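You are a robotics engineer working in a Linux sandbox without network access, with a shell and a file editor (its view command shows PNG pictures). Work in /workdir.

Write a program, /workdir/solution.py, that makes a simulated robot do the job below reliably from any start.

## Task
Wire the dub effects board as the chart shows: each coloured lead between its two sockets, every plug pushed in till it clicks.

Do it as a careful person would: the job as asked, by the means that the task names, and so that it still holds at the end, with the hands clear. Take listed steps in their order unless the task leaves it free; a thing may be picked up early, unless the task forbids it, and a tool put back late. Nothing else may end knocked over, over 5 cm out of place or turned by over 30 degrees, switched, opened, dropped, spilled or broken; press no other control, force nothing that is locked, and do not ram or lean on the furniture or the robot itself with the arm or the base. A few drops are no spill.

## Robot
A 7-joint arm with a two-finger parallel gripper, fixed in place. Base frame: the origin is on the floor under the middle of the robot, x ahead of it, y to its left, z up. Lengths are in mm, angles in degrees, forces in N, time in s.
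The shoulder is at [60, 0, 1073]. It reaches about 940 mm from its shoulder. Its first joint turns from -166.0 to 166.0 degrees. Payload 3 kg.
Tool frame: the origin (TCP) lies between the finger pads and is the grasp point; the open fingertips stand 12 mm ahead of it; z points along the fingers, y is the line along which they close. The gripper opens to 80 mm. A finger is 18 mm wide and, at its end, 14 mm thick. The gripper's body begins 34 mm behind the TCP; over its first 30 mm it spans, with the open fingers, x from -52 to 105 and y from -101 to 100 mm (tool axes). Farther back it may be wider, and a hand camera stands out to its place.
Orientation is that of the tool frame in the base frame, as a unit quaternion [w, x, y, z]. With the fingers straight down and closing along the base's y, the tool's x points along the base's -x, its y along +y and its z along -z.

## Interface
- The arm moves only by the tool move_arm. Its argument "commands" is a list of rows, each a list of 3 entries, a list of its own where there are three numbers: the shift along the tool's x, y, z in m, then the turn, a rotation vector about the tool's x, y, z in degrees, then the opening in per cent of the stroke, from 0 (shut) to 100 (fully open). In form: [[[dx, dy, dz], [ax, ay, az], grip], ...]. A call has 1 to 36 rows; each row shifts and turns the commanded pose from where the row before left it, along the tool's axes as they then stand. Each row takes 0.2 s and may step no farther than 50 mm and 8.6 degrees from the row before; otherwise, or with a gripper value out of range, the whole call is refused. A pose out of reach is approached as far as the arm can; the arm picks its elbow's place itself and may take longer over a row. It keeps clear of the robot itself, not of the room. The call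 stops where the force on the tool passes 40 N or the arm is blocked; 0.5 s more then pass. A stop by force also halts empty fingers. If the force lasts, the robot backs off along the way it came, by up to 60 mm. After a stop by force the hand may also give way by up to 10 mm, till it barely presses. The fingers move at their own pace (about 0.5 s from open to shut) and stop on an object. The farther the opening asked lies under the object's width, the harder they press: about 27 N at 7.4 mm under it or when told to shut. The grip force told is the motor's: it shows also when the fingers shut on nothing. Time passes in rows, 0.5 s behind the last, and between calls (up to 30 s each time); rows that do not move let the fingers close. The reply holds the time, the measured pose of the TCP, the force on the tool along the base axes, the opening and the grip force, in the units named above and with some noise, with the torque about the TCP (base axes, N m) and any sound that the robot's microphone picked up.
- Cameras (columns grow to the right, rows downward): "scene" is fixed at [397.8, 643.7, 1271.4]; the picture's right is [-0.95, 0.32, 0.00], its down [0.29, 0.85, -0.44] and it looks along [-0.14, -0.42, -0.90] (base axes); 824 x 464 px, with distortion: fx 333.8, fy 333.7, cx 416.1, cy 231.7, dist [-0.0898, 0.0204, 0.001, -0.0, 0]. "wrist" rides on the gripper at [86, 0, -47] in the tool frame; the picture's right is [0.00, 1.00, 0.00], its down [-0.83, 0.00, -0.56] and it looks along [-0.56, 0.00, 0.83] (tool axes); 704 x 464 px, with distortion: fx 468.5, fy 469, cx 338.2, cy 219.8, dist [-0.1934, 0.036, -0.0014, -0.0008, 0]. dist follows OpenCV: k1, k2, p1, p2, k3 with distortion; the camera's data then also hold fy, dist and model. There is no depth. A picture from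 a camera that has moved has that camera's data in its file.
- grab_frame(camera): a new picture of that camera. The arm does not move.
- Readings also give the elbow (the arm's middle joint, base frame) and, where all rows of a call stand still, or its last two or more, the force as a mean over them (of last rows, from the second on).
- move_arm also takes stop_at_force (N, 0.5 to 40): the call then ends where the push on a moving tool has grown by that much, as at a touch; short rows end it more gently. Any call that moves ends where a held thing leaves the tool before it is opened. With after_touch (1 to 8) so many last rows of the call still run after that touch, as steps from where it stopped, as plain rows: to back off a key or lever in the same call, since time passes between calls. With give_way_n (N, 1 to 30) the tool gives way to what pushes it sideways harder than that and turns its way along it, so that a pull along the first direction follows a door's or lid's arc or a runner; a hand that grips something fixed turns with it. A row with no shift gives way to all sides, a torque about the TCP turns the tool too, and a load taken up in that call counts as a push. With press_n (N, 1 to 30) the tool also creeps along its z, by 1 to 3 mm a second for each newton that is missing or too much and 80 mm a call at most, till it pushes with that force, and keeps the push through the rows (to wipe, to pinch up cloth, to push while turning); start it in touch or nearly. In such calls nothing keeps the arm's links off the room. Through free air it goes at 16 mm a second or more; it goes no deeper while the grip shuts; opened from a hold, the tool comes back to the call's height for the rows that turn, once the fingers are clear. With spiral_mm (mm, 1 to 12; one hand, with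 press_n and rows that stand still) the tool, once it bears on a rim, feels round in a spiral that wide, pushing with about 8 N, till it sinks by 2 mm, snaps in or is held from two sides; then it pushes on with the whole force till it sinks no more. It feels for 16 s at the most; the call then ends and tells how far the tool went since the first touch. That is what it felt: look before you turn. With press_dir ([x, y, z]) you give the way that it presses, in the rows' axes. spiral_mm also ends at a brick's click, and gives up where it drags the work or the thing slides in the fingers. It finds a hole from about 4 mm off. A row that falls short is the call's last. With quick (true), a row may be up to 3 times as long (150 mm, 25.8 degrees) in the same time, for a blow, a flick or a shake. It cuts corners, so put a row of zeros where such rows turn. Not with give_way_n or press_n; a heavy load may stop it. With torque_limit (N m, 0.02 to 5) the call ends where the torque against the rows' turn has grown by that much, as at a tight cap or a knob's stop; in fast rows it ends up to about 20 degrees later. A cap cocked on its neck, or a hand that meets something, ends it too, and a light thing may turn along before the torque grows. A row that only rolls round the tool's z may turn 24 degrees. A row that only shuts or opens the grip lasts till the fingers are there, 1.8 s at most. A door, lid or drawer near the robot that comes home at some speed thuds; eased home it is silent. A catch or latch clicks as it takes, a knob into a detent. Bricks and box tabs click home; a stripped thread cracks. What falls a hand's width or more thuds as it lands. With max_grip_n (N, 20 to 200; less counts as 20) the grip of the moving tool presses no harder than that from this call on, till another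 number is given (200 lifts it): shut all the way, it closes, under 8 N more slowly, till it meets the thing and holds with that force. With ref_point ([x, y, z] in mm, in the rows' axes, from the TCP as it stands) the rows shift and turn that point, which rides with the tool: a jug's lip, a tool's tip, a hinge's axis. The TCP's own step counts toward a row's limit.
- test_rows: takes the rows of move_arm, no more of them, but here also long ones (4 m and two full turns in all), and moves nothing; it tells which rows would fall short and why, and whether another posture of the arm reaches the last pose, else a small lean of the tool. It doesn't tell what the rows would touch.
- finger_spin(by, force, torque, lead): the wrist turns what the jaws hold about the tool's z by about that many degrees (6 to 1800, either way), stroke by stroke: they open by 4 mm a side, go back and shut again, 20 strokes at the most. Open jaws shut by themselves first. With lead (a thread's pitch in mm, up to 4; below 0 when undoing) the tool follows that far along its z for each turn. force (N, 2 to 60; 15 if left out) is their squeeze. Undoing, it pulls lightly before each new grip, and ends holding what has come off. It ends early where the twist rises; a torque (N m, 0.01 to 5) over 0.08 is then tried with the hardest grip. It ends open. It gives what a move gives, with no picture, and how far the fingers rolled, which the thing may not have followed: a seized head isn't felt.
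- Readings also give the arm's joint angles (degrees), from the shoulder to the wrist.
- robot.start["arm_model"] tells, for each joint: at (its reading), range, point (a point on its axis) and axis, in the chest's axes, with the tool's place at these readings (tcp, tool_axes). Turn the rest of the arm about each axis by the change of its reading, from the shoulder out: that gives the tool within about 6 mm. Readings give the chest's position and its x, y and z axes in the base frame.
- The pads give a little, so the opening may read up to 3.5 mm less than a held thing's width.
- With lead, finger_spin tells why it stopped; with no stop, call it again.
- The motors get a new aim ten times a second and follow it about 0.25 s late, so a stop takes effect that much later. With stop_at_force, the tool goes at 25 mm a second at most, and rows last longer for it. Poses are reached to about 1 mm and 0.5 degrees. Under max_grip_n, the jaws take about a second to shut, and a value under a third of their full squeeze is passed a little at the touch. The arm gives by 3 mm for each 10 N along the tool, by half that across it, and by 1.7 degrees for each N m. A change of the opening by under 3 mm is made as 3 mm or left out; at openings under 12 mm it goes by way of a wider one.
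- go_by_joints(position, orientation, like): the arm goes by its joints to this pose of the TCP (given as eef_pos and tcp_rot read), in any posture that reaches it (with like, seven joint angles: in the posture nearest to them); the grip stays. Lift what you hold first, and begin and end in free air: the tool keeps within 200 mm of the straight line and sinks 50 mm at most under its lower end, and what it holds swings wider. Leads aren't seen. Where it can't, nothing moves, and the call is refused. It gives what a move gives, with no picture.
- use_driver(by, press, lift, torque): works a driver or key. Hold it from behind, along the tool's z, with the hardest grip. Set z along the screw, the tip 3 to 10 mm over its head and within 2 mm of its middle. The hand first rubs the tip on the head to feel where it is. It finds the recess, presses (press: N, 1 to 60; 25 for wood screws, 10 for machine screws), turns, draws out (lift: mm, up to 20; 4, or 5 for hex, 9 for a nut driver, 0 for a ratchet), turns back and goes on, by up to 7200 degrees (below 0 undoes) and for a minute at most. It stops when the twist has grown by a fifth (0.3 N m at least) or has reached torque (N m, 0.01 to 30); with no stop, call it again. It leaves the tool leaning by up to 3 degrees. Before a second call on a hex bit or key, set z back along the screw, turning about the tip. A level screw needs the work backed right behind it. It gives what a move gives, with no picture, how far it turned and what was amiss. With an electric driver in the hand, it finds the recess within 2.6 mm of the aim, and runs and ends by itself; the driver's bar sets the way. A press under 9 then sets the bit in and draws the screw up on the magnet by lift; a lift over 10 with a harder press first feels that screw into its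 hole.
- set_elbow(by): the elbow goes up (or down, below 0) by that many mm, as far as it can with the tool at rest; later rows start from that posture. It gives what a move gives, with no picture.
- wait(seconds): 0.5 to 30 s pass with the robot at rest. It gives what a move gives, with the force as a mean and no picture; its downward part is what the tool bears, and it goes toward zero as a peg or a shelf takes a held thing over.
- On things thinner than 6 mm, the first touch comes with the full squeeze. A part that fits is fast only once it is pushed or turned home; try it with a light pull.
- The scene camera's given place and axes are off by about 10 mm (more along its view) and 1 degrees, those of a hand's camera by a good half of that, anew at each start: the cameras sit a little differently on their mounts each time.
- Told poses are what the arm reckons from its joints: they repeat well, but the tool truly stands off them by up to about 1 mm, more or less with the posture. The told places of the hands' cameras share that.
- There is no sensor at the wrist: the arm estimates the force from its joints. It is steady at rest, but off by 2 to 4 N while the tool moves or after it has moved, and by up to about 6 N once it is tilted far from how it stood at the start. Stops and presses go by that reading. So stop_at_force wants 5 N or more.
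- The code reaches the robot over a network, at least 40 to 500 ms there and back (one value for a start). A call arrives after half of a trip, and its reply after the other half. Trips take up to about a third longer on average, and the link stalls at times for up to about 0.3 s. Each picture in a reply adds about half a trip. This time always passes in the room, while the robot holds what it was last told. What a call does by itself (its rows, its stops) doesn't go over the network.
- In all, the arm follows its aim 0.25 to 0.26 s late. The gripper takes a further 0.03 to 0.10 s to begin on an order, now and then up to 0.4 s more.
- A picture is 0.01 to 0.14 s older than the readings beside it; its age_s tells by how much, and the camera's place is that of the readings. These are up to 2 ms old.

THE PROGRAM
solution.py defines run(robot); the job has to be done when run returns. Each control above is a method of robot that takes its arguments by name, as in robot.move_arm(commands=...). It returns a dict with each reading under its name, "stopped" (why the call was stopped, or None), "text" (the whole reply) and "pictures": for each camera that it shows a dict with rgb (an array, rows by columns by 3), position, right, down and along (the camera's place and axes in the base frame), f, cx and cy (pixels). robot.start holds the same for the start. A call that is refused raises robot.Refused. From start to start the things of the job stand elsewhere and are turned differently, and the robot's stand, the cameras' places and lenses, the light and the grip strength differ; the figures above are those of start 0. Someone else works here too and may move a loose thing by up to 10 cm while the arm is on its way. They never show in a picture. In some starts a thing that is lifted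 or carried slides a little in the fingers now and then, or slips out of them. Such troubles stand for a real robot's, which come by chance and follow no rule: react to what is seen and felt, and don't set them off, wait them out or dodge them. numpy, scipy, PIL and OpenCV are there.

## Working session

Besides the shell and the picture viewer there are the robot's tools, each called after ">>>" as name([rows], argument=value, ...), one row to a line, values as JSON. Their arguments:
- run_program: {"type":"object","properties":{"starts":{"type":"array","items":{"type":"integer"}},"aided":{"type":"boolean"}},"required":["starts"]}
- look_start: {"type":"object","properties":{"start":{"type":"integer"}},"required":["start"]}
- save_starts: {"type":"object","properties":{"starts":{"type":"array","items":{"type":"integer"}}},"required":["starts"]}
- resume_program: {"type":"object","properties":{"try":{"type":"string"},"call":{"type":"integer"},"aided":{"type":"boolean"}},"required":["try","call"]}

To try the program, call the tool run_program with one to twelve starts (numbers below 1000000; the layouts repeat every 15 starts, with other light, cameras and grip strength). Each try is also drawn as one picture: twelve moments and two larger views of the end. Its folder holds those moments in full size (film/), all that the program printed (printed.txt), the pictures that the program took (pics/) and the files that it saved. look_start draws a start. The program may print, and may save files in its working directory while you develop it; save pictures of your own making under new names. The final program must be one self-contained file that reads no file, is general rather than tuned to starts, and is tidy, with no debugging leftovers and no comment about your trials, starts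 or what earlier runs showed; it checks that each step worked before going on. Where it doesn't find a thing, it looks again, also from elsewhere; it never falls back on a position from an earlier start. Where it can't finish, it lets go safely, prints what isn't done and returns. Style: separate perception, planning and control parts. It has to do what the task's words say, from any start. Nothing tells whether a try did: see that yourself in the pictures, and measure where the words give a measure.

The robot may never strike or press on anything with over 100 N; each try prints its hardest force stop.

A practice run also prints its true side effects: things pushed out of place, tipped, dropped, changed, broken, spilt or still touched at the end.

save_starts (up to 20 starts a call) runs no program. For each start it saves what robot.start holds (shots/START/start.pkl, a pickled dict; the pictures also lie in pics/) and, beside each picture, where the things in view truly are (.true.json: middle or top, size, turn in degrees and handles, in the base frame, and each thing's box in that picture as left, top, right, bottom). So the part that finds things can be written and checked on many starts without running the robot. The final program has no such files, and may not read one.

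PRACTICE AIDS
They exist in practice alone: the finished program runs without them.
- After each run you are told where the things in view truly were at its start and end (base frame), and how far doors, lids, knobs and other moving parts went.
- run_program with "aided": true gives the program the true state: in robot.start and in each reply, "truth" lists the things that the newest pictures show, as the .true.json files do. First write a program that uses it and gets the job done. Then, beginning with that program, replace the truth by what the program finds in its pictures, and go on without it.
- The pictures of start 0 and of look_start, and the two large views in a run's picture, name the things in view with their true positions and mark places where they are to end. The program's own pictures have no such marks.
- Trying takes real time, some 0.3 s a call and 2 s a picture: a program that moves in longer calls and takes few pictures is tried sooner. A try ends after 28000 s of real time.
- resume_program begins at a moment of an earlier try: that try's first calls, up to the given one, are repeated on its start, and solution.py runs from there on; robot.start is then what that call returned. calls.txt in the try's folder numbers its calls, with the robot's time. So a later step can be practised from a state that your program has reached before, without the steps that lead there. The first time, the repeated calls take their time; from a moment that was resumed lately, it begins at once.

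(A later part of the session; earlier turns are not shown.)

View /workdir/tmp/sc0.png

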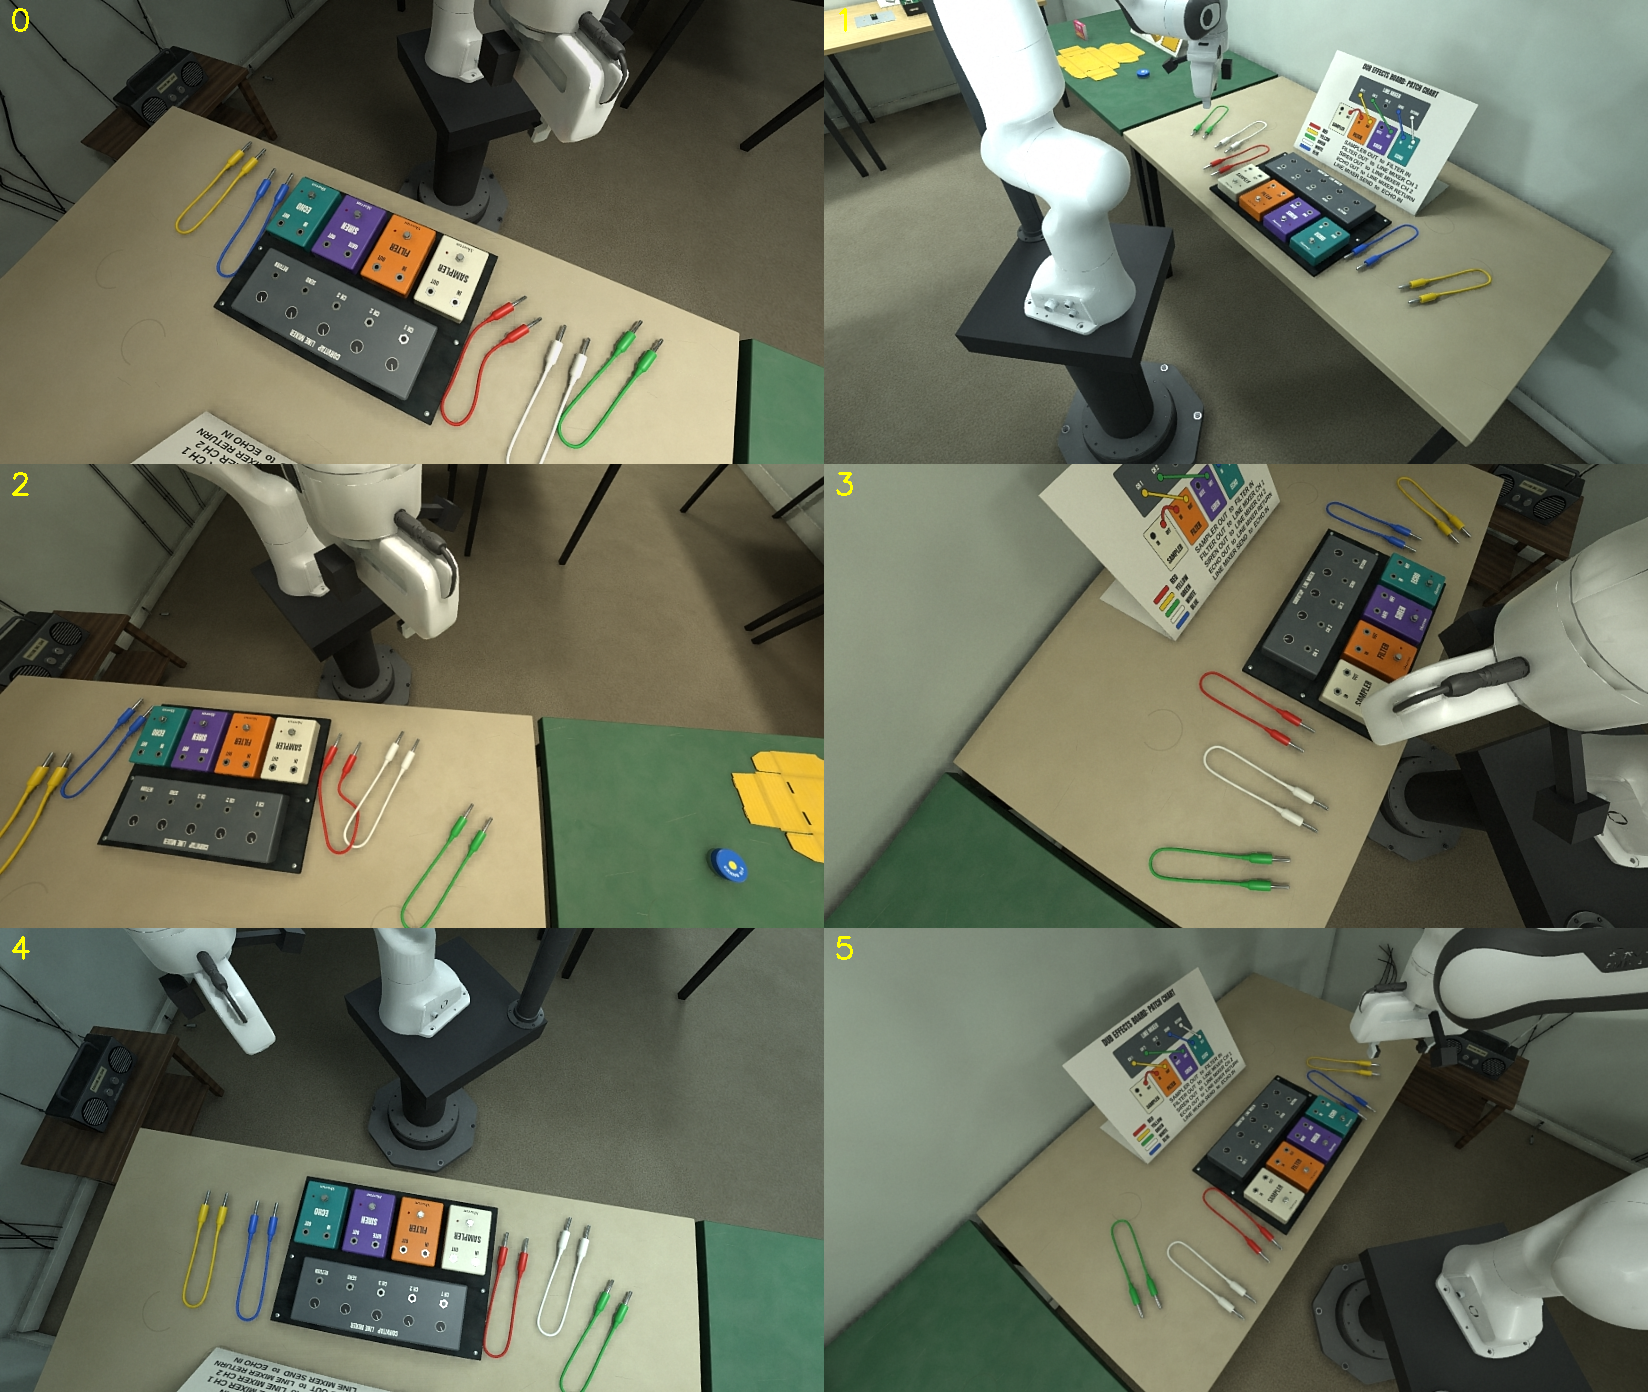

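View /workdir/tmp/sc1.png

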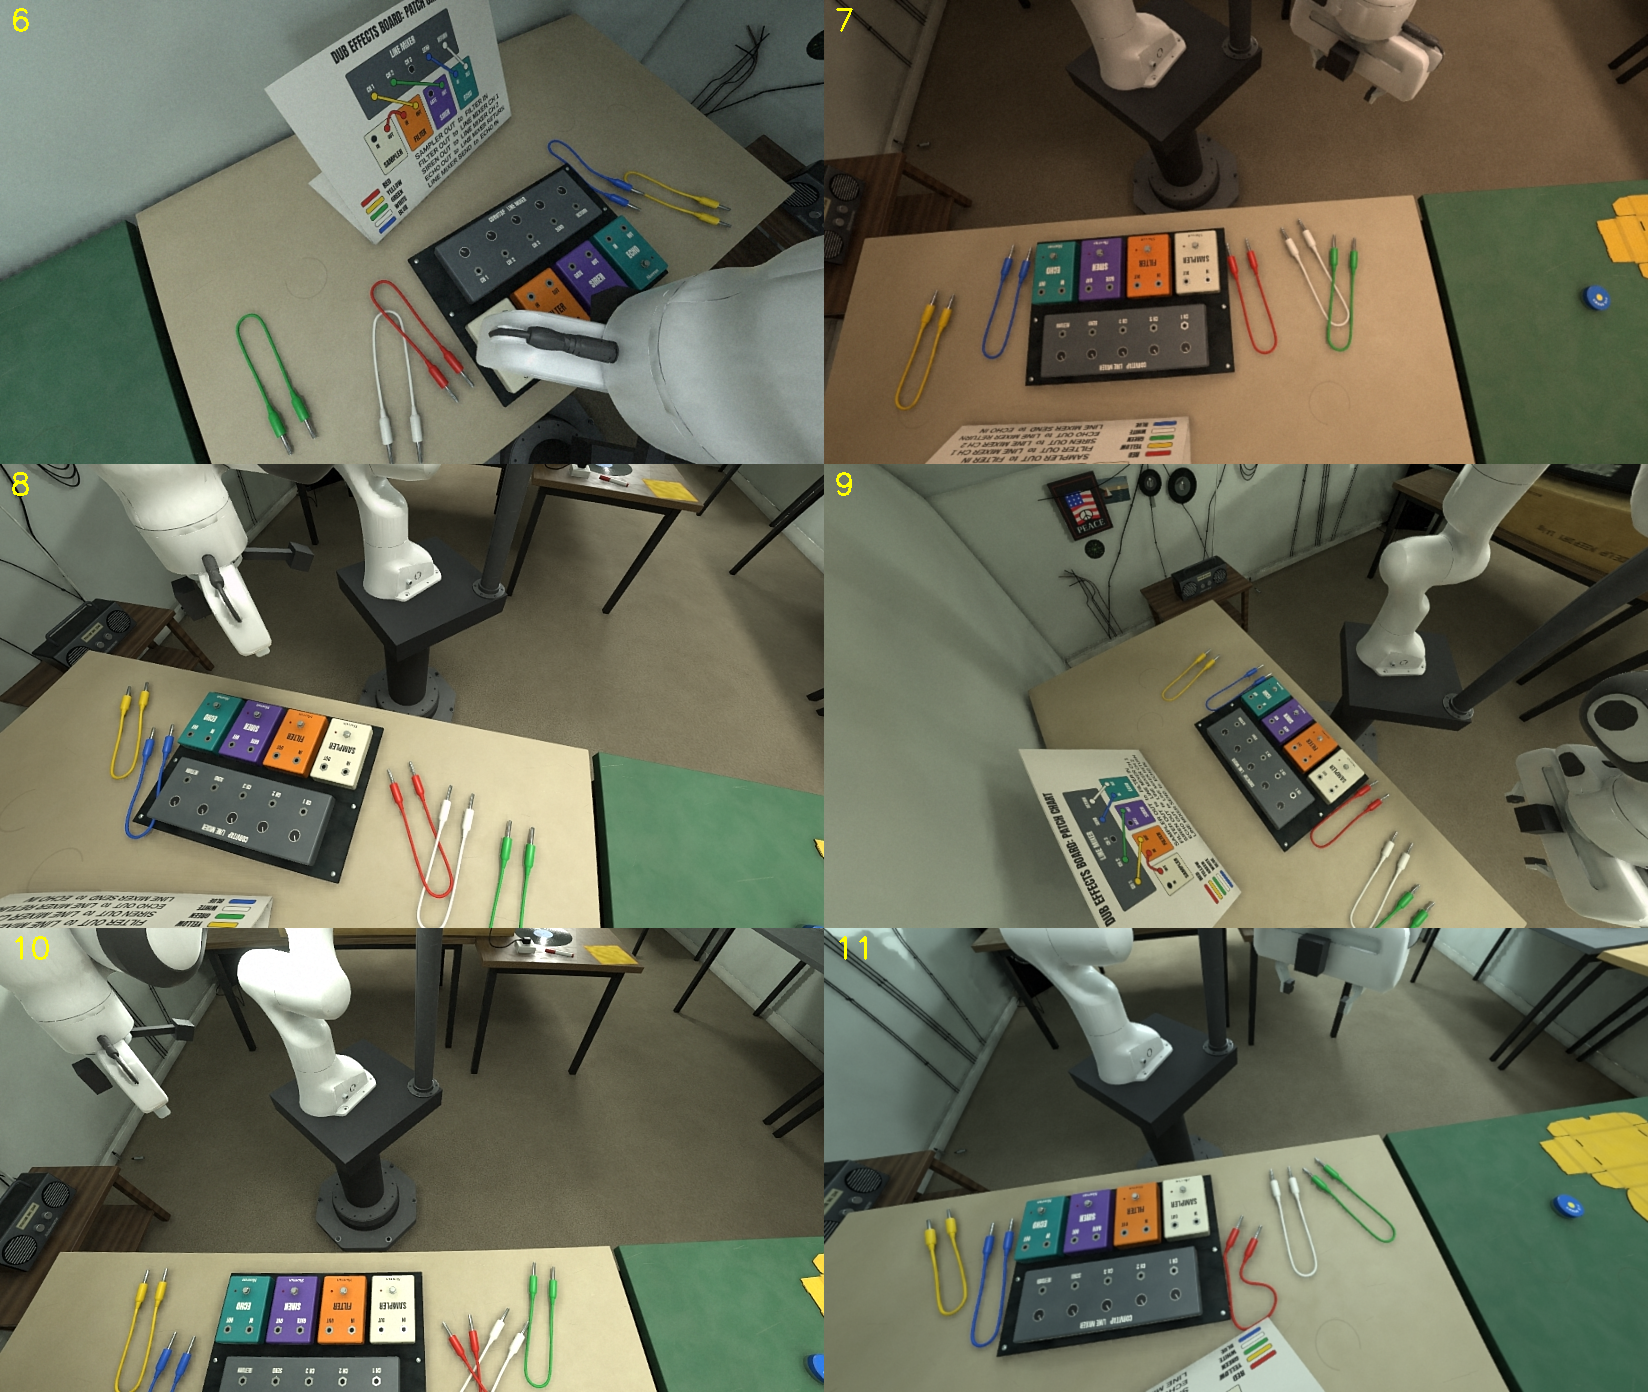

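View /workdir/tmp/sc2.png

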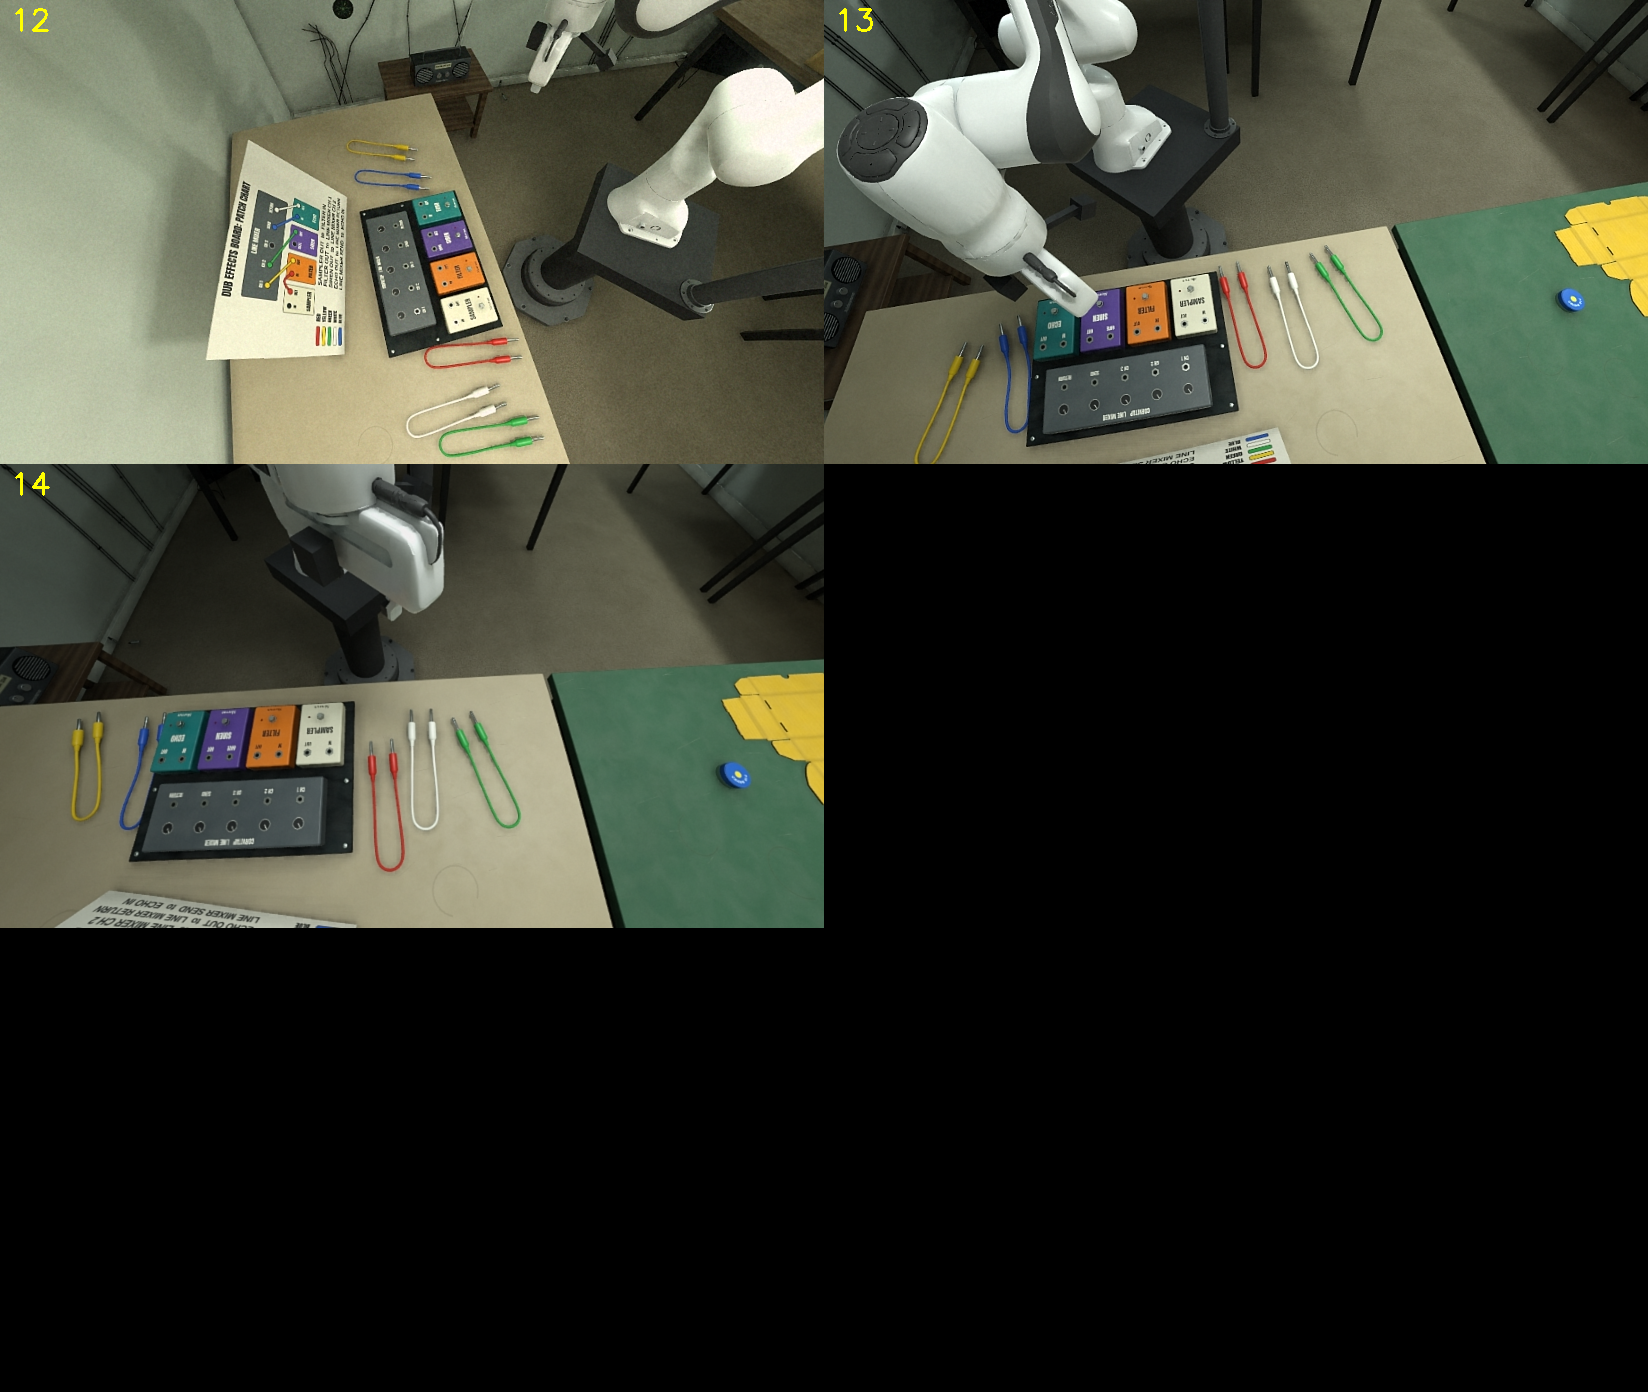

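```bash
cd /workdir; python3 -c "
import json,pickle,numpy as np
for s in range(15):
    d=pickle.load(open(f'shots/{s}/start.pkl','rb'))
    print('==',s,d['eef_pos'],d['tcp_rot'],d['joint angles'],d['chest position'],d['arm_model']['point'][0],d['arm_model']['range'][5:], d['pictures']['scene']['position'])
    w=d['pictures']['wrist']; print('   wrist',w['f'],w['fy'],w['cx'],w['cy'],w['dist'],w['rgb'].shape, w['position']-np.array(d['eef_pos']), w['along'])
    t=json.load(open(f'shots/{s}/pics/000_scene.true.json'))['things']
    print('   ',[(x['name'][:3],x['centre'],x['yaw'],x['tilt']) for x in t if x['name'].endswith('plug')])
    print('   ',set(x['name'] for x in t if 'plug' not in x['name'] and 'lead' not in x['name']))
"; python3 -c "
import cv2,numpy as np
for g in range(2):
    rows=[]
    for r in range(3):
        ims=[]
        for c in range(3):
            s=g*9+r*3+c
            if s>14: ims.append(np.zeros((464,704,3),np.uint8)); continue
            im=cv2.imread(f'shots/{s}/pics/000_wrist.png'); cv2.putText(im,str(s),(10,30),0,1,(0,255,255),2); ims.append(im)
        rows.append(np.hstack(ims))
    cv2.imwrite(f'tmp/wr{g}.png',np.vstack(rows))
"
```

```text
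== 0 [175.8, 398.6, 992.2] [0.0, 0.0, 1.0, 0.0] [72.4, -16.5, 1.5, 149.3, 0.6, 47.2, 73.4] [-0.2, -0.0, 1073.1] [60.0, 0.0, 0.0] [[-33.0, 179.0], [-209.0, 119.0]] [ 397.8  643.7 1271.4]
   wrist 468.5 469.0 338.2 219.8 [-0.1934  0.036  -0.0014 -0.0008  0.    ] (464, 704, 3) [-86.2  -0.2  47.3] [ 0.5626 -0.0019 -0.8267]
    [('gre', [38.0, 724.0, 737.0], -68.0, 90), ('gre', [53.0, 687.0, 737.0], -68.0, 90), ('whi', [143.0, 688.0, 737.0], -51.0, 90), ('whi', [168.0, 657.0, 737.0], -51.0, 90), ('red', [207.0, 616.0, 737.0], -80.0, 90), ('red', [213.0, 577.0, 737.0], -80.0, 90), ('blu', [508.0, 231.0, 737.0], -37.0, 90), ('blu', [539.0, 206.0, 737.0], -38.0, 90), ('yel', [558.0, 143.0, 737.0], -50.0, 90), ('yel', [583.0, 112.0, 737.0], -50.0, 90)]
    set()
== 1 [225.2, 446.3, 976.9] [-0.001, 0.001, 1.0, -0.001] [69.7, -4.7, -0.1, 139.2, 0.0, 45.6, 69.7] [0.1, 0.2, 1073.2] [60.0, 0.0, 0.0] [[-33.0, 179.0], [-209.0, 119.0]] [ 399.  -489.2 1439.4]
   wrist 468.5 469.0 338.2 219.8 [-0.1934  0.036  -0.0014 -0.0008  0.    ] (464, 704, 3) [-85.8   0.1  47.7] [ 0.5618 -0.002  -0.8272]
    [('gre', [134.0, 676.0, 737.0], -14.0, 90), ('gre', [173.0, 666.0, 737.0], -14.0, 90), ('whi', [229.0, 610.0, 737.0], -32.0, 90), ('whi', [262.0, 589.0, 737.0], -32.0, 90), ('red', [219.0, 495.0, 737.0], -45.0, 90), ('red', [247.0, 467.0, 737.0], -45.0, 90), ('blu', [597.0, 195.0, 737.0], -50.0, 90), ('blu', [622.0, 164.0, 737.0], -50.0, 90), ('yel', [715.0, 111.0, 737.0], -68.0, 90), ('yel', [730.0, 74.0, 737.0], -68.0, 90)]
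    set()
== 2 [92.5, 437.1, 1024.9] [0.0, 0.0, 1.0, 0.0] [71.9, -16.0, 13.6, 142.9, 4.7, 52.7, 82.1] [0.1, 0.1, 1073.0] [60.0, 0.0, 0.0] [[-33.0, 179.0], [-209.0, 119.0]] [ 216.2  645.4 1271. ]
   wrist 468.5 469.0 338.2 219.8 [-0.1934  0.036  -0.0014 -0.0008  0.    ] (464, 704, 3) [-85.4   0.   47.5] [ 0.5616 -0.001  -0.8274]
    [('gre', [145.0, 736.0, 737.0], -77.0, 90), ('gre', [155.0, 697.0, 737.0], -77.0, 90), ('whi', [149.0, 547.0, 737.0], -67.0, 90), ('whi', [162.0, 515.0, 737.0], -67.0, 90), ('red', [238.0, 481.0, 737.0], -63.0, 90), ('red', [257.0, 443.0, 737.0], -61.0, 90), ('blu', [551.0, 117.0, 737.0], -67.0, 90), ('blu', [567.0, 80.0, 737.0], -67.0, 90), ('yel', [721.0, 119.0, 737.0], -42.0, 90), ('yel', [751.0, 92.0, 737.0], -42.0, 90)]
    set()
== 3 [239.8, 440.2, 1010.4] [-0.001, 0.0, 1.0, 0.0] [67.6, -7.9, 0.1, 137.2, 0.1, 50.7, 67.7] [-0.0, 0.0, 1073.0] [60.0, 0.0, 0.0] [[-33.0, 179.0], [-209.0, 119.0]] [ 224.2  648.8 1270.4]
   wrist 468.5 469.0 338.2 219.8 [-0.1934  0.036  -0.0014 -0.0008  0.    ] (464, 704, 3) [-85.4   0.2  47.7] [ 0.5621 -0.002  -0.8271]
    [('gre', [64.0, 643.0, 737.0], -19.0, 90), ('gre', [102.0, 630.0, 737.0], -19.0, 90), ('whi', [146.0, 565.0, 737.0], -45.0, 90), ('whi', [174.0, 537.0, 737.0], -45.0, 90), ('red', [276.0, 546.0, 737.0], -47.0, 90), ('red', [304.0, 516.0, 737.0], -47.0, 90), ('blu', [619.0, 165.0, 737.0], -45.0, 90), ('blu', [647.0, 137.0, 737.0], -45.0, 90), ('yel', [629.0, 36.0, 737.0], -74.0, 90), ('yel', [640.0, -2.0, 737.0], -74.0, 90)]
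    set()
== 4 [392.8, 119.2, 1073.0] [0.0, 0.0, 1.0, 0.0] [23.4, -35.2, -3.4, 151.9, -2.2, 63.3, 21.6] [0.0, -0.0, 1073.0] [60.0, 0.0, 0.0] [[-33.0, 179.0], [-209.0, 119.0]] [ 397.4  496.2 1430.6]
   wrist 468.5 469.0 338.2 219.8 [-0.1934  0.036  -0.0014 -0.0008  0.    ] (464, 704, 3) [-85.2   0.   47.4] [ 5.625e-01 -4.000e-04 -8.267e-01]
    [('gre', [116.0, 781.0, 737.0], -69.0, 90), ('gre', [130.0, 744.0, 737.0], -69.0, 90), ('whi', [94.0, 646.0, 737.0], -58.0, 90), ('whi', [115.0, 612.0, 737.0], -58.0, 90), ('red', [208.0, 595.0, 737.0], -51.0, 90), ('red', [233.0, 564.0, 737.0], -52.0, 90), ('blu', [566.0, 258.0, 737.0], -40.0, 90), ('blu', [596.0, 232.0, 737.0], -40.0, 90), ('yel', [642.0, 180.0, 737.0], -41.0, 90), ('yel', [672.0, 154.0, 737.0], -41.0, 90)]
    set()
== 5 [433.2, 171.8, 1059.5] [0.0, -0.001, 1.0, 0.0] [24.4, -23.1, 0.2, 144.5, 0.1, 58.6, 24.5] [-0.1, -0.0, 1073.1] [60.0, 0.0, 0.0] [[-33.0, 179.0], [-209.0, 119.0]] [  57.4  498.9 1431.8]
   wrist 468.5 469.0 338.2 219.8 [-0.1934  0.036  -0.0014 -0.0008  0.    ] (464, 704, 3) [-86.   -0.6  47.2] [ 0.5639  0.0018 -0.8258]
    [('gre', [134.0, 725.0, 737.0], -70.0, 90), ('gre', [148.0, 688.0, 737.0], -70.0, 90), ('whi', [94.0, 533.0, 737.0], -46.0, 90), ('whi', [121.0, 504.0, 737.0], -46.0, 90), ('red', [202.0, 457.0, 737.0], -56.0, 90), ('red', [225.0, 424.0, 737.0], -56.0, 90), ('blu', [530.0, 121.0, 737.0], -56.0, 90), ('blu', [553.0, 88.0, 737.0], -56.0, 90), ('yel', [661.0, 34.0, 737.0], -18.0, 90), ('yel', [699.0, 21.0, 737.0], -18.0, 90)]
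    set()
== 6 [250.5, 355.3, 971.9] [0.0, 0.0, 1.0, 0.0] [60.6, -16.4, 1.3, 152.6, 0.5, 43.7, 61.4] [-0.0, 0.1, 1072.8] [60.0, 0.0, 0.0] [[-33.0, 179.0], [-209.0, 119.0]] [ 225.7  501.3 1271. ]
   wrist 468.5 469.0 338.2 219.8 [-0.1934  0.036  -0.0014 -0.0008  0.    ] (464, 704, 3) [-85.6   0.   47.5] [ 5.627e-01  1.000e-04 -8.267e-01]
    [('gre', [84.0, 674.0, 737.0], -44.0, 90), ('gre', [112.0, 646.0, 737.0], -44.0, 90), ('whi', [113.0, 515.0, 737.0], -65.0, 90), ('whi', [126.0, 473.0, 737.0], -70.0, 90), ('red', [206.0, 451.0, 737.0], -39.0, 88), ('red', [231.0, 432.0, 737.0], -39.0, 90), ('blu', [593.0, 158.0, 737.0], -15.0, 90), ('blu', [632.0, 148.0, 737.0], -15.0, 90), ('yel', [597.0, -32.0, 737.0], -9.0, 90), ('yel', [636.0, -38.0, 737.0], -9.0, 90)]
    set()
== 7 [-10.2, 508.5, 1008.0] [0.0, 0.0, 1.0, 0.0] [87.4, -1.5, 10.5, 130.2, 0.3, 51.3, 97.6] [0.0, -0.0, 1073.0] [60.0, 0.0, 0.0] [[-33.0, 179.0], [-209.0, 119.0]] [ 396.4  646.9 1430.6]
   wrist 468.5 469.0 338.2 219.8 [-0.1934  0.036  -0.0014 -0.0008  0.    ] (464, 704, 3) [-85.8   0.1  47.1] [ 5.625e-01  1.000e-04 -8.268e-01]
    [('gre', [100.0, 694.0, 737.0], -57.0, 90), ('gre', [121.0, 659.0, 738.0], -55.0, 89), ('whi', [126.0, 595.0, 737.0], -26.0, 90), ('whi', [163.0, 580.0, 737.0], -24.0, 90), ('red', [233.0, 537.0, 737.0], -34.0, 90), ('red', [266.0, 514.0, 737.0], -34.0, 90), ('blu', [546.0, 200.0, 737.0], -57.0, 90), ('blu', [568.0, 167.0, 737.0], -57.0, 90), ('yel', [720.0, 150.0, 737.0], -60.0, 90), ('yel', [740.0, 115.0, 737.0], -60.0, 90)]
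    set()
== 8 [419.1, 271.0, 995.8] [0.0, 0.0, 1.0, 0.0] [36.8, -10.9, 0.2, 143.0, 0.1, 47.9, 37.0] [0.0, 0.1, 1072.7] [60.0, 0.0, 0.0] [[-33.0, 179.0], [-209.0, 119.0]] [ 395.6  643.3 1272.1]
   wrist 468.5 469.0 338.2 219.8 [-0.1934  0.036  -0.0014 -0.0008  0.    ] (464, 704, 3) [-85.7   0.2  47.3] [ 0.5623  0.0016 -0.8269]
    [('gre', [203.0, 714.0, 737.0], -50.0, 90), ('gre', [228.0, 683.0, 737.0], -50.0, 90), ('whi', [253.0, 610.0, 737.0], -49.0, 90), ('whi', [278.0, 576.0, 738.0], -50.0, 89), ('red', [297.0, 510.0, 737.0], -14.0, 90), ('red', [338.0, 501.0, 737.0], -12.0, 90), ('blu', [679.0, 180.0, 737.0], -22.0, 90), ('blu', [716.0, 165.0, 737.0], -22.0, 90), ('yel', [711.0, 32.0, 737.0], -15.0, 90), ('yel', [750.0, 21.0, 737.0], -15.0, 90)]
    set()
== 9 [-20.8, 548.4, 991.1] [0.0, 0.0, 1.0, 0.001] [110.0, 6.5, -11.9, 123.1, 1.8, 50.6, 97.1] [0.0, 0.2, 1073.2] [60.0, 0.0, 0.0] [[-33.0, 179.0], [-209.0, 119.0]] [ 401.3  642.4 1431.9]
   wrist 468.5 469.0 338.2 219.8 [-0.1934  0.036  -0.0014 -0.0008  0.    ] (464, 704, 3) [-85.7  -0.1  47.4] [ 0.5623  0.0021 -0.827 ]
    [('gre', [18.0, 698.0, 737.0], -46.0, 90), ('gre', [46.0, 670.0, 737.0], -46.0, 90), ('whi', [44.0, 593.0, 737.0], -31.0, 90), ('whi', [78.0, 572.0, 737.0], -31.0, 90), ('red', [102.0, 479.0, 737.0], -51.0, 90), ('red', [127.0, 448.0, 737.0], -51.0, 90), ('blu', [423.0, 164.0, 737.0], -44.0, 90), ('blu', [452.0, 136.0, 737.0], -44.0, 90), ('yel', [588.0, 125.0, 737.0], -30.0, 90), ('yel', [623.0, 105.0, 737.0], -30.0, 90)]
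    set()
== 10 [399.2, 95.7, 1066.0] [0.0, 0.001, 1.0, 0.0] [16.6, -35.0, -0.8, 152.8, -0.5, 62.2, 16.3] [0.1, -0.1, 1073.0] [60.0, 0.0, 0.0] [[-33.0, 179.0], [-209.0, 119.0]] [ 393.8  644.  1432.5]
   wrist 468.5 469.0 338.2 219.8 [-0.1934  0.036  -0.0014 -0.0008  0.    ] (464, 704, 3) [-85.7   0.6  47.4] [ 0.562  -0.0009 -0.8272]
    [('gre', [62.0, 737.0, 737.0], -60.0, 90), ('gre', [82.0, 703.0, 737.0], -59.0, 90), ('whi', [192.0, 744.0, 737.0], -83.0, 90), ('whi', [199.0, 702.0, 737.0], -82.0, 90), ('red', [246.0, 678.0, 737.0], 139.0, 90), ('red', [276.0, 657.0, 737.0], 164.0, 90), ('blu', [643.0, 331.0, 737.0], -54.0, 90), ('blu', [667.0, 298.0, 737.0], -54.0, 90), ('yel', [618.0, 175.0, 737.0], -40.0, 90), ('yel', [649.0, 149.0, 737.0], -40.0, 90)]
    set()
== 11 [-13.7, 490.4, 1057.4] [0.0, 0.0, 1.0, 0.001] [24.2, -24.3, 69.2, 128.7, 25.6, 62.8, 79.2] [-0.0, -0.1, 1073.0] [60.0, 0.0, 0.0] [[-33.0, 179.0], [-209.0, 119.0]] [ 393.3  645.4 1272.2]
   wrist 468.5 469.0 338.2 219.8 [-0.1934  0.036  -0.0014 -0.0008  0.    ] (464, 704, 3) [-86.1   0.   47.2] [ 0.5619  0.     -0.8272]
    [('gre', [31.0, 622.0, 737.0], -14.0, 90), ('gre', [70.0, 612.0, 737.0], -14.0, 90), ('whi', [103.0, 574.0, 737.0], -46.0, 90), ('whi', [131.0, 546.0, 737.0], -46.0, 90), ('red', [259.0, 577.0, 737.0], -80.0, 90), ('red', [263.0, 537.0, 737.0], -79.0, 90), ('blu', [533.0, 178.0, 737.0], -40.0, 90), ('blu', [564.0, 152.0, 737.0], -40.0, 90), ('yel', [597.0, 45.0, 737.0], -18.0, 90), ('yel', [635.0, 33.0, 737.0], -18.0, 90)]
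    set()
== 12 [448.1, 58.7, 1056.1] [0.0, -0.001, 1.0, 0.0] [7.7, -26.3, 0.9, 147.7, 0.4, 58.6, 8.2] [-0.0, -0.0, 1073.1] [60.0, 0.0, 0.0] [[-33.0, 179.0], [-209.0, 119.0]] [ 402.9  644.7 1431.1]
   wrist 468.5 469.0 338.2 219.8 [-0.1934  0.036  -0.0014 -0.0008  0.    ] (464, 704, 3) [-85.6   0.1  47.3] [ 0.562   0.0012 -0.8271]
    [('gre', [111.0, 684.0, 737.0], -51.0, 90), ('gre', [136.0, 653.0, 737.0], -51.0, 90), ('whi', [207.0, 667.0, 737.0], -42.0, 90), ('whi', [237.0, 640.0, 737.0], -42.0, 90), ('red', [222.0, 555.0, 737.0], -54.0, 90), ('red', [245.0, 523.0, 737.0], -54.0, 90), ('blu', [636.0, 265.0, 737.0], -67.0, 90), ('blu', [651.0, 228.0, 737.0], -67.0, 90), ('yel', [724.0, 194.0, 737.0], -71.0, 90), ('yel', [737.0, 157.0, 737.0], -71.0, 90)]
    set()
== 13 [402.1, 313.0, 984.5] [-0.001, 0.0, 1.0, 0.0] [42.3, -7.4, 0.1, 141.1, 0.0, 46.4, 42.4] [0.1, 0.1, 1073.0] [60.0, 0.0, 0.0] [[-33.0, 179.0], [-209.0, 119.0]] [ 394.   646.  1431.7]
   wrist 468.5 469.0 338.2 219.8 [-0.1934  0.036  -0.0014 -0.0008  0.    ] (464, 704, 3) [-86.    0.3  47.5] [ 5.614e-01  4.000e-04 -8.276e-01]
    [('gre', [17.0, 620.0, 737.0], -28.0, 90), ('gre', [52.0, 601.0, 737.0], -28.0, 90), ('whi', [108.0, 562.0, 737.0], -41.0, 90), ('whi', [138.0, 536.0, 737.0], -41.0, 90), ('red', [167.0, 474.0, 737.0], -40.0, 90), ('red', [198.0, 448.0, 737.0], -40.0, 90), ('blu', [528.0, 169.0, 737.0], -27.0, 90), ('blu', [564.0, 151.0, 737.0], -27.0, 90), ('yel', [631.0, 141.0, 737.0], -62.0, 90), ('yel', [650.0, 106.0, 737.0], -62.0, 90)]
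    {'patch chart'}
== 14 [250.1, 428.1, 1037.0] [0.0, 0.0, 1.0, 0.0] [65.5, -11.2, 0.6, 136.6, 0.1, 54.6, 66.0] [-0.1, -0.0, 1073.0] [60.0, 0.0, 0.0] [[-33.0, 179.0], [-209.0, 119.0]] [ 395.1  645.6 1271.4]
   wrist 468.5 469.0 338.2 219.8 [-0.1934  0.036  -0.0014 -0.0008  0.    ] (464, 704, 3) [-86.1  -0.3  47.4] [ 5.626e-01  7.000e-04 -8.268e-01]
    [('gre', [173.0, 613.0, 737.0], -28.0, 90), ('gre', [208.0, 594.0, 737.0], -28.0, 90), ('whi', [232.0, 541.0, 737.0], -47.0, 90), ('whi', [259.0, 511.0, 737.0], -47.0, 90), ('red', [328.0, 526.0, 737.0], -42.0, 90), ('red', [358.0, 499.0, 737.0], -42.0, 90), ('blu', [604.0, 128.0, 737.0], -35.0, 90), ('blu', [636.0, 106.0, 737.0], -35.0, 90), ('yel', [700.0, 14.0, 737.0], -24.0, 90), ('yel', [737.0, -3.0, 737.0], -24.0, 90)]
    set()
```

View /workdir/tmp/wr0.png

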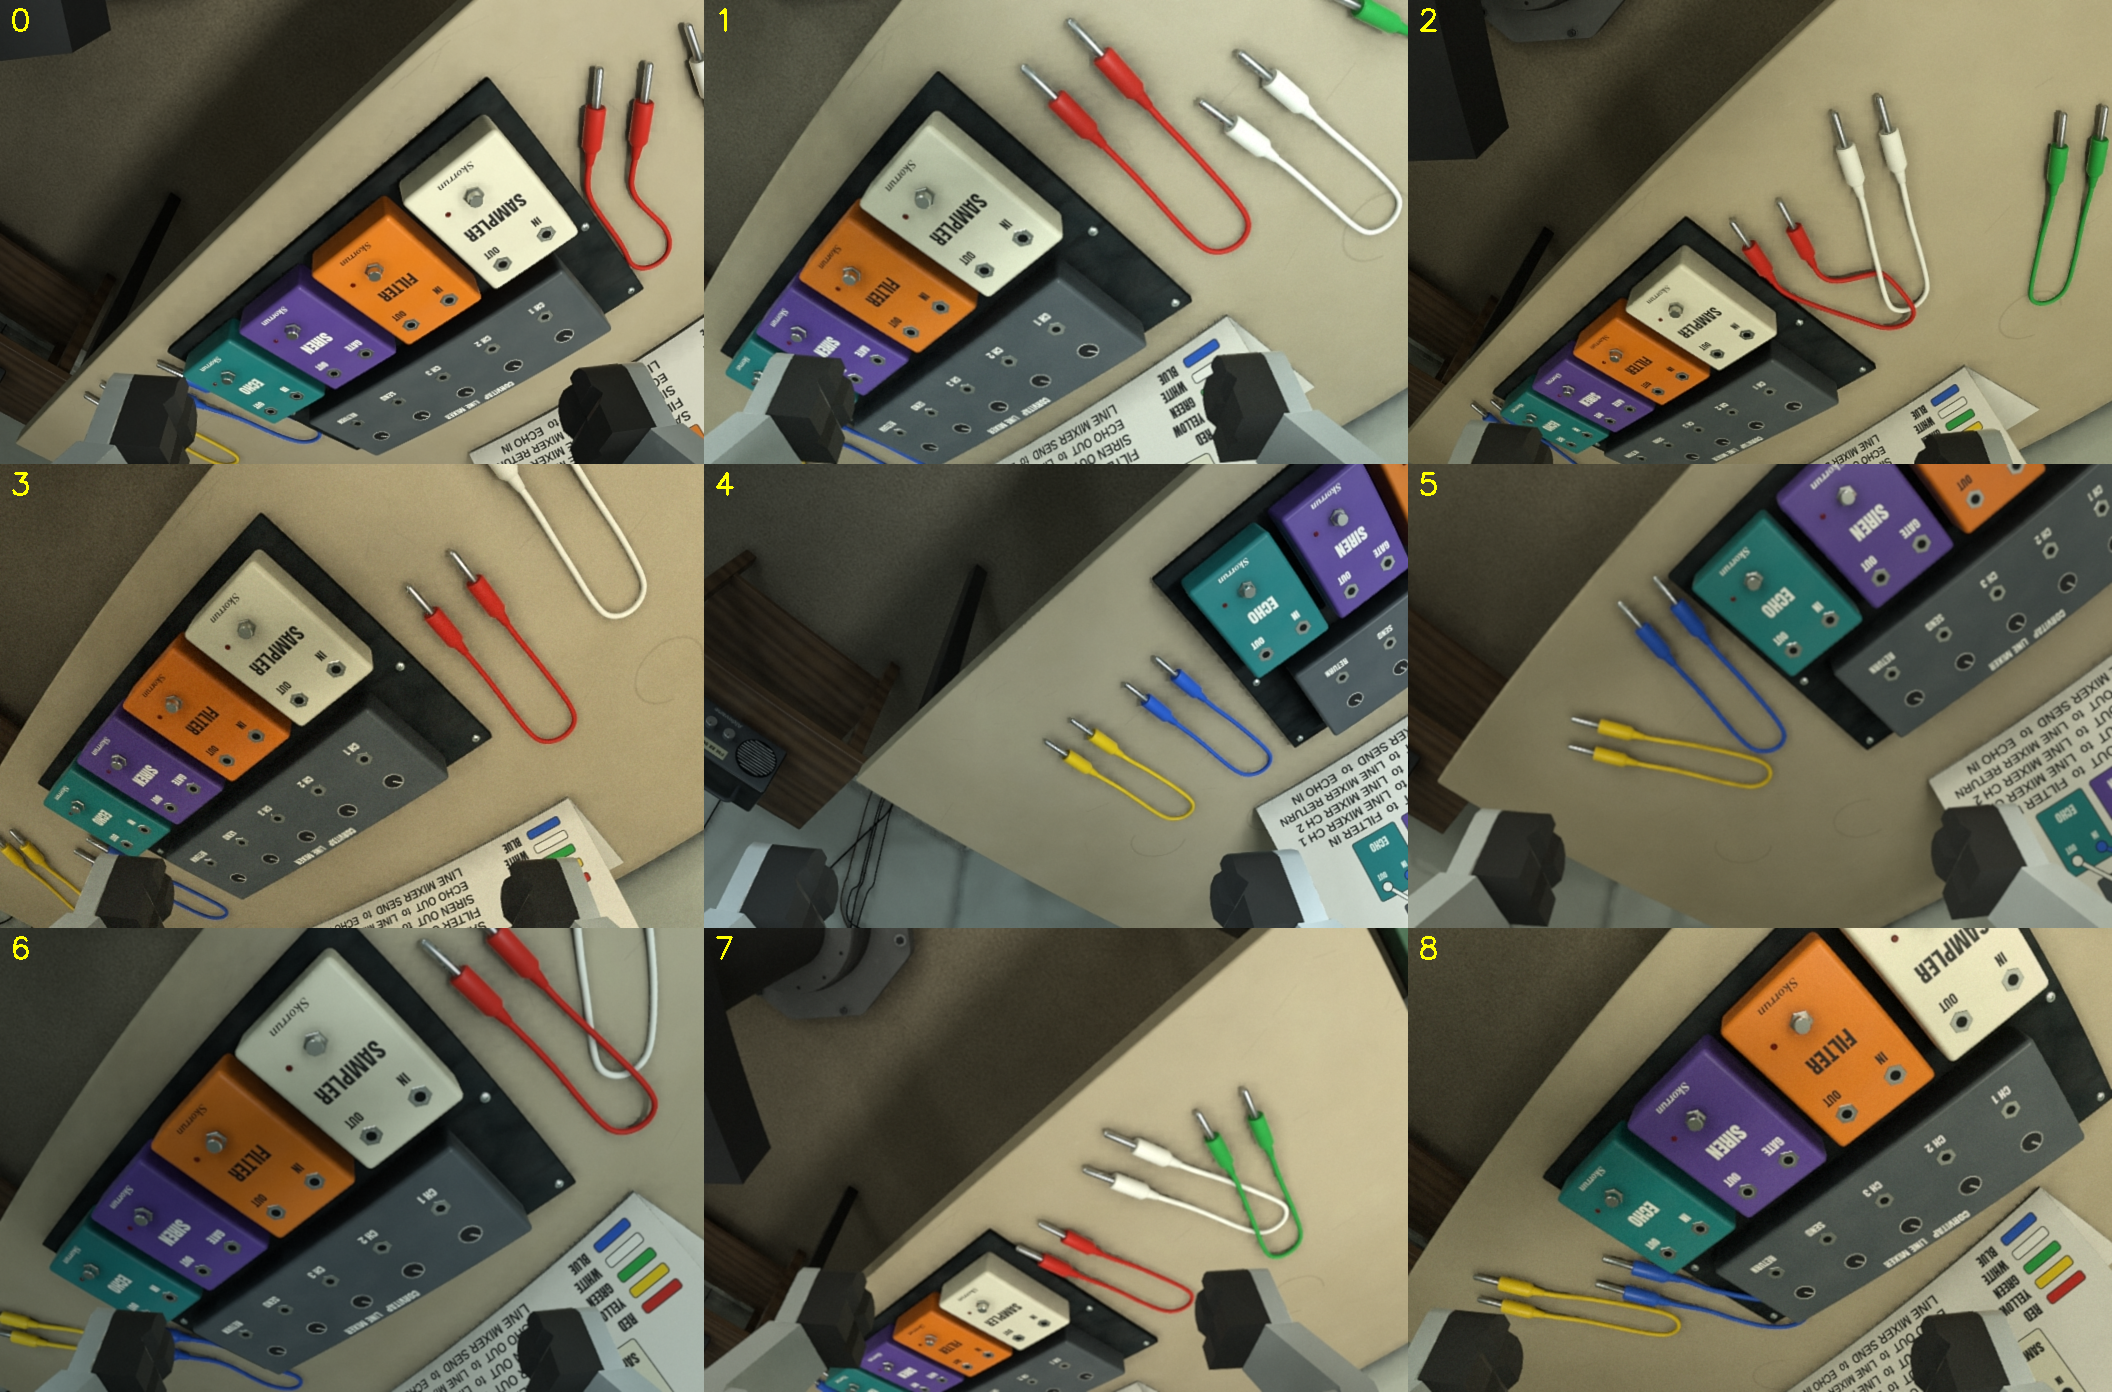

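```bash
cd /workdir; mkdir -p dev; cat > dev/base.py <<'EOF'
import numpy as np, cv2, pickle, time
from scipy.spatial.transform import Rotation as Rot
np.set_printoptions(precision=2, suppress=True, linewidth=160)

def unit(v):
    v=np.asarray(v,float); return v/np.linalg.norm(v)
def quat2R(q): return Rot.from_quat([q[1],q[2],q[3],q[0]]).as_matrix()
def R2quat(R):
    q=Rot.from_matrix(R).as_quat(); return [q[3],q[0],q[1],q[2]]
def toolR(yaw,lean=0.0,roll=0.0):
    """tool x toward yaw; lean>0 tips the camera side down"""
    c,s=np.cos(np.radians(yaw)),np.sin(np.radians(yaw))
    x=np.array([c,s,0.]); z=np.array([0,0,-1.]); y=np.cross(z,x)
    R=np.c_[x,y,z]
    return R@Rot.from_euler('y',-lean,degrees=True).as_matrix()@Rot.from_euler('x',roll,degrees=True).as_matrix()

class Dev:
    def __init__(s,robot):
        s.r=robot; s.last=robot.start; s.grip=min(100,s.last['finger_gap']/0.8); s.log=[]
    @property
    def p(s): return np.array(s.last['eef_pos'],float)
    @property
    def R(s): return quat2R(s.last['tcp_rot'])
    def rows(s,way,step=40,turn=8,grip=None):
        g=s.grip if grip is None else grip
        p,R=s.p,s.R; rows=[]
        for P,Q in way:
            P=np.array(P,float); Q=R if Q is None else Q
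            rv=Rot.from_matrix(R.T@Q).as_rotvec()
            n=max(1,int(np.ceil(max(np.linalg.norm(P-p)/step,np.degrees(np.linalg.norm(rv))/turn))))
            d=(P-p)/n; dR=Rot.from_rotvec(rv/n).as_matrix()
            for i in range(n):
                rows.append([list(map(float,R.T@d/1000)),list(map(float,np.degrees(rv/n))),float(g)]); R=R@dR
            p=P
        return rows
    def send(s,rows,**kw):
        for i in range(0,len(rows),36):
            s.last=s.r.move_arm(commands=rows[i:i+36],**kw)
            if s.last['stopped']: print('STOP',s.last['stopped']); break
        return s.last
    def go(s,P,Q=None,step=40,turn=8,grip=None,**kw):
        if grip is not None: s.grip=grip
        s.send(s.rows([(P,Q)],step,turn),**kw)
        return s.last
    def setgrip(s,g,n=1,**kw):
        s.grip=g; s.last=s.r.move_arm(commands=[[[0,0,0],[0,0,0],g]]*n,**kw); return s.last
    def say(s,tag=''):
        l=s.last
        print(tag,'t',l['time'],'p',l['eef_pos'],'F',l['contact_force'],'T',l['wrist_torque'],'gap',l['finger_gap'],l['finger_force'],'q',l['joint angles'],'stop',l['stopped'])
    def snap(s,cam='wrist',tag=''):
        f=s.r.grab_frame(camera=cam)
        s.log.append(dict(tag=tag,cam=cam,reply={k:v for k,v in f.items()},state={k:v for k,v in s.last.items() if k!='pictures'}))
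        return f
    def save(s,name='log.pkl'):
        pickle.dump(s.log,open(name,'wb'))
EOF
cat > dev/e1.py <<'EOF'
def run(robot):
    d=Dev(robot)
    print([m for m in dir(robot) if not m.startswith('_')])
    B=np.array([400,430,770.])
    az=48
    def view(target,yaw,lean,dist,tag):
        R=toolR(yaw,lean)
        cam=np.array(target)-R@np.array([-0.562,0,0.827])*dist
        d.go(cam-R@np.array([86,0,-47.]),R); d.say(tag)
        f=d.snap('wrist',tag); return f
    f=view(B,az+180,-34,330,'top'); print(f.keys()); print(d.last.keys()); print(d.last['text']); print(f['text'])
    u=np.array([np.cos(np.radians(az+90)),np.sin(np.radians(az+90)),0]); v=np.array([u[1],-u[0],0])
    view(B+u*90,az+180,-34,220,'l'); view(B-u*90,az+180,-34,220,'r')
    view(B+u*90,az+180,0,240,'l2'); view(B-u*90,az+180,0,240,'r2')
    view(B,az+180,10,330,'front')
    view(B+v*200+[0,0,90],az+180,25,330,'chart')
    view(B,az+180-60,0,300,'s1'); view(B,az+180+60,0,300,'s2')
    view(B+u*150,az+180+80,0,250,'s3');view(B-u*150,az+180-80,0,250,'s4')
    for yaw in (az+90,az+180,az+270):
        d.go([340,470,1020],toolR(yaw,0)); d.say('hand'); d.snap('scene','hand')
    d.go([400,470,1100],toolR(az+180,0))
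    d.go([400,540,1120],toolR(180,0,50)); d.say('hand'); d.snap('scene','hand')
    d.save()
EOF
cat dev/base.py dev/e1.py > solution.py
```

```text
(no output)
```

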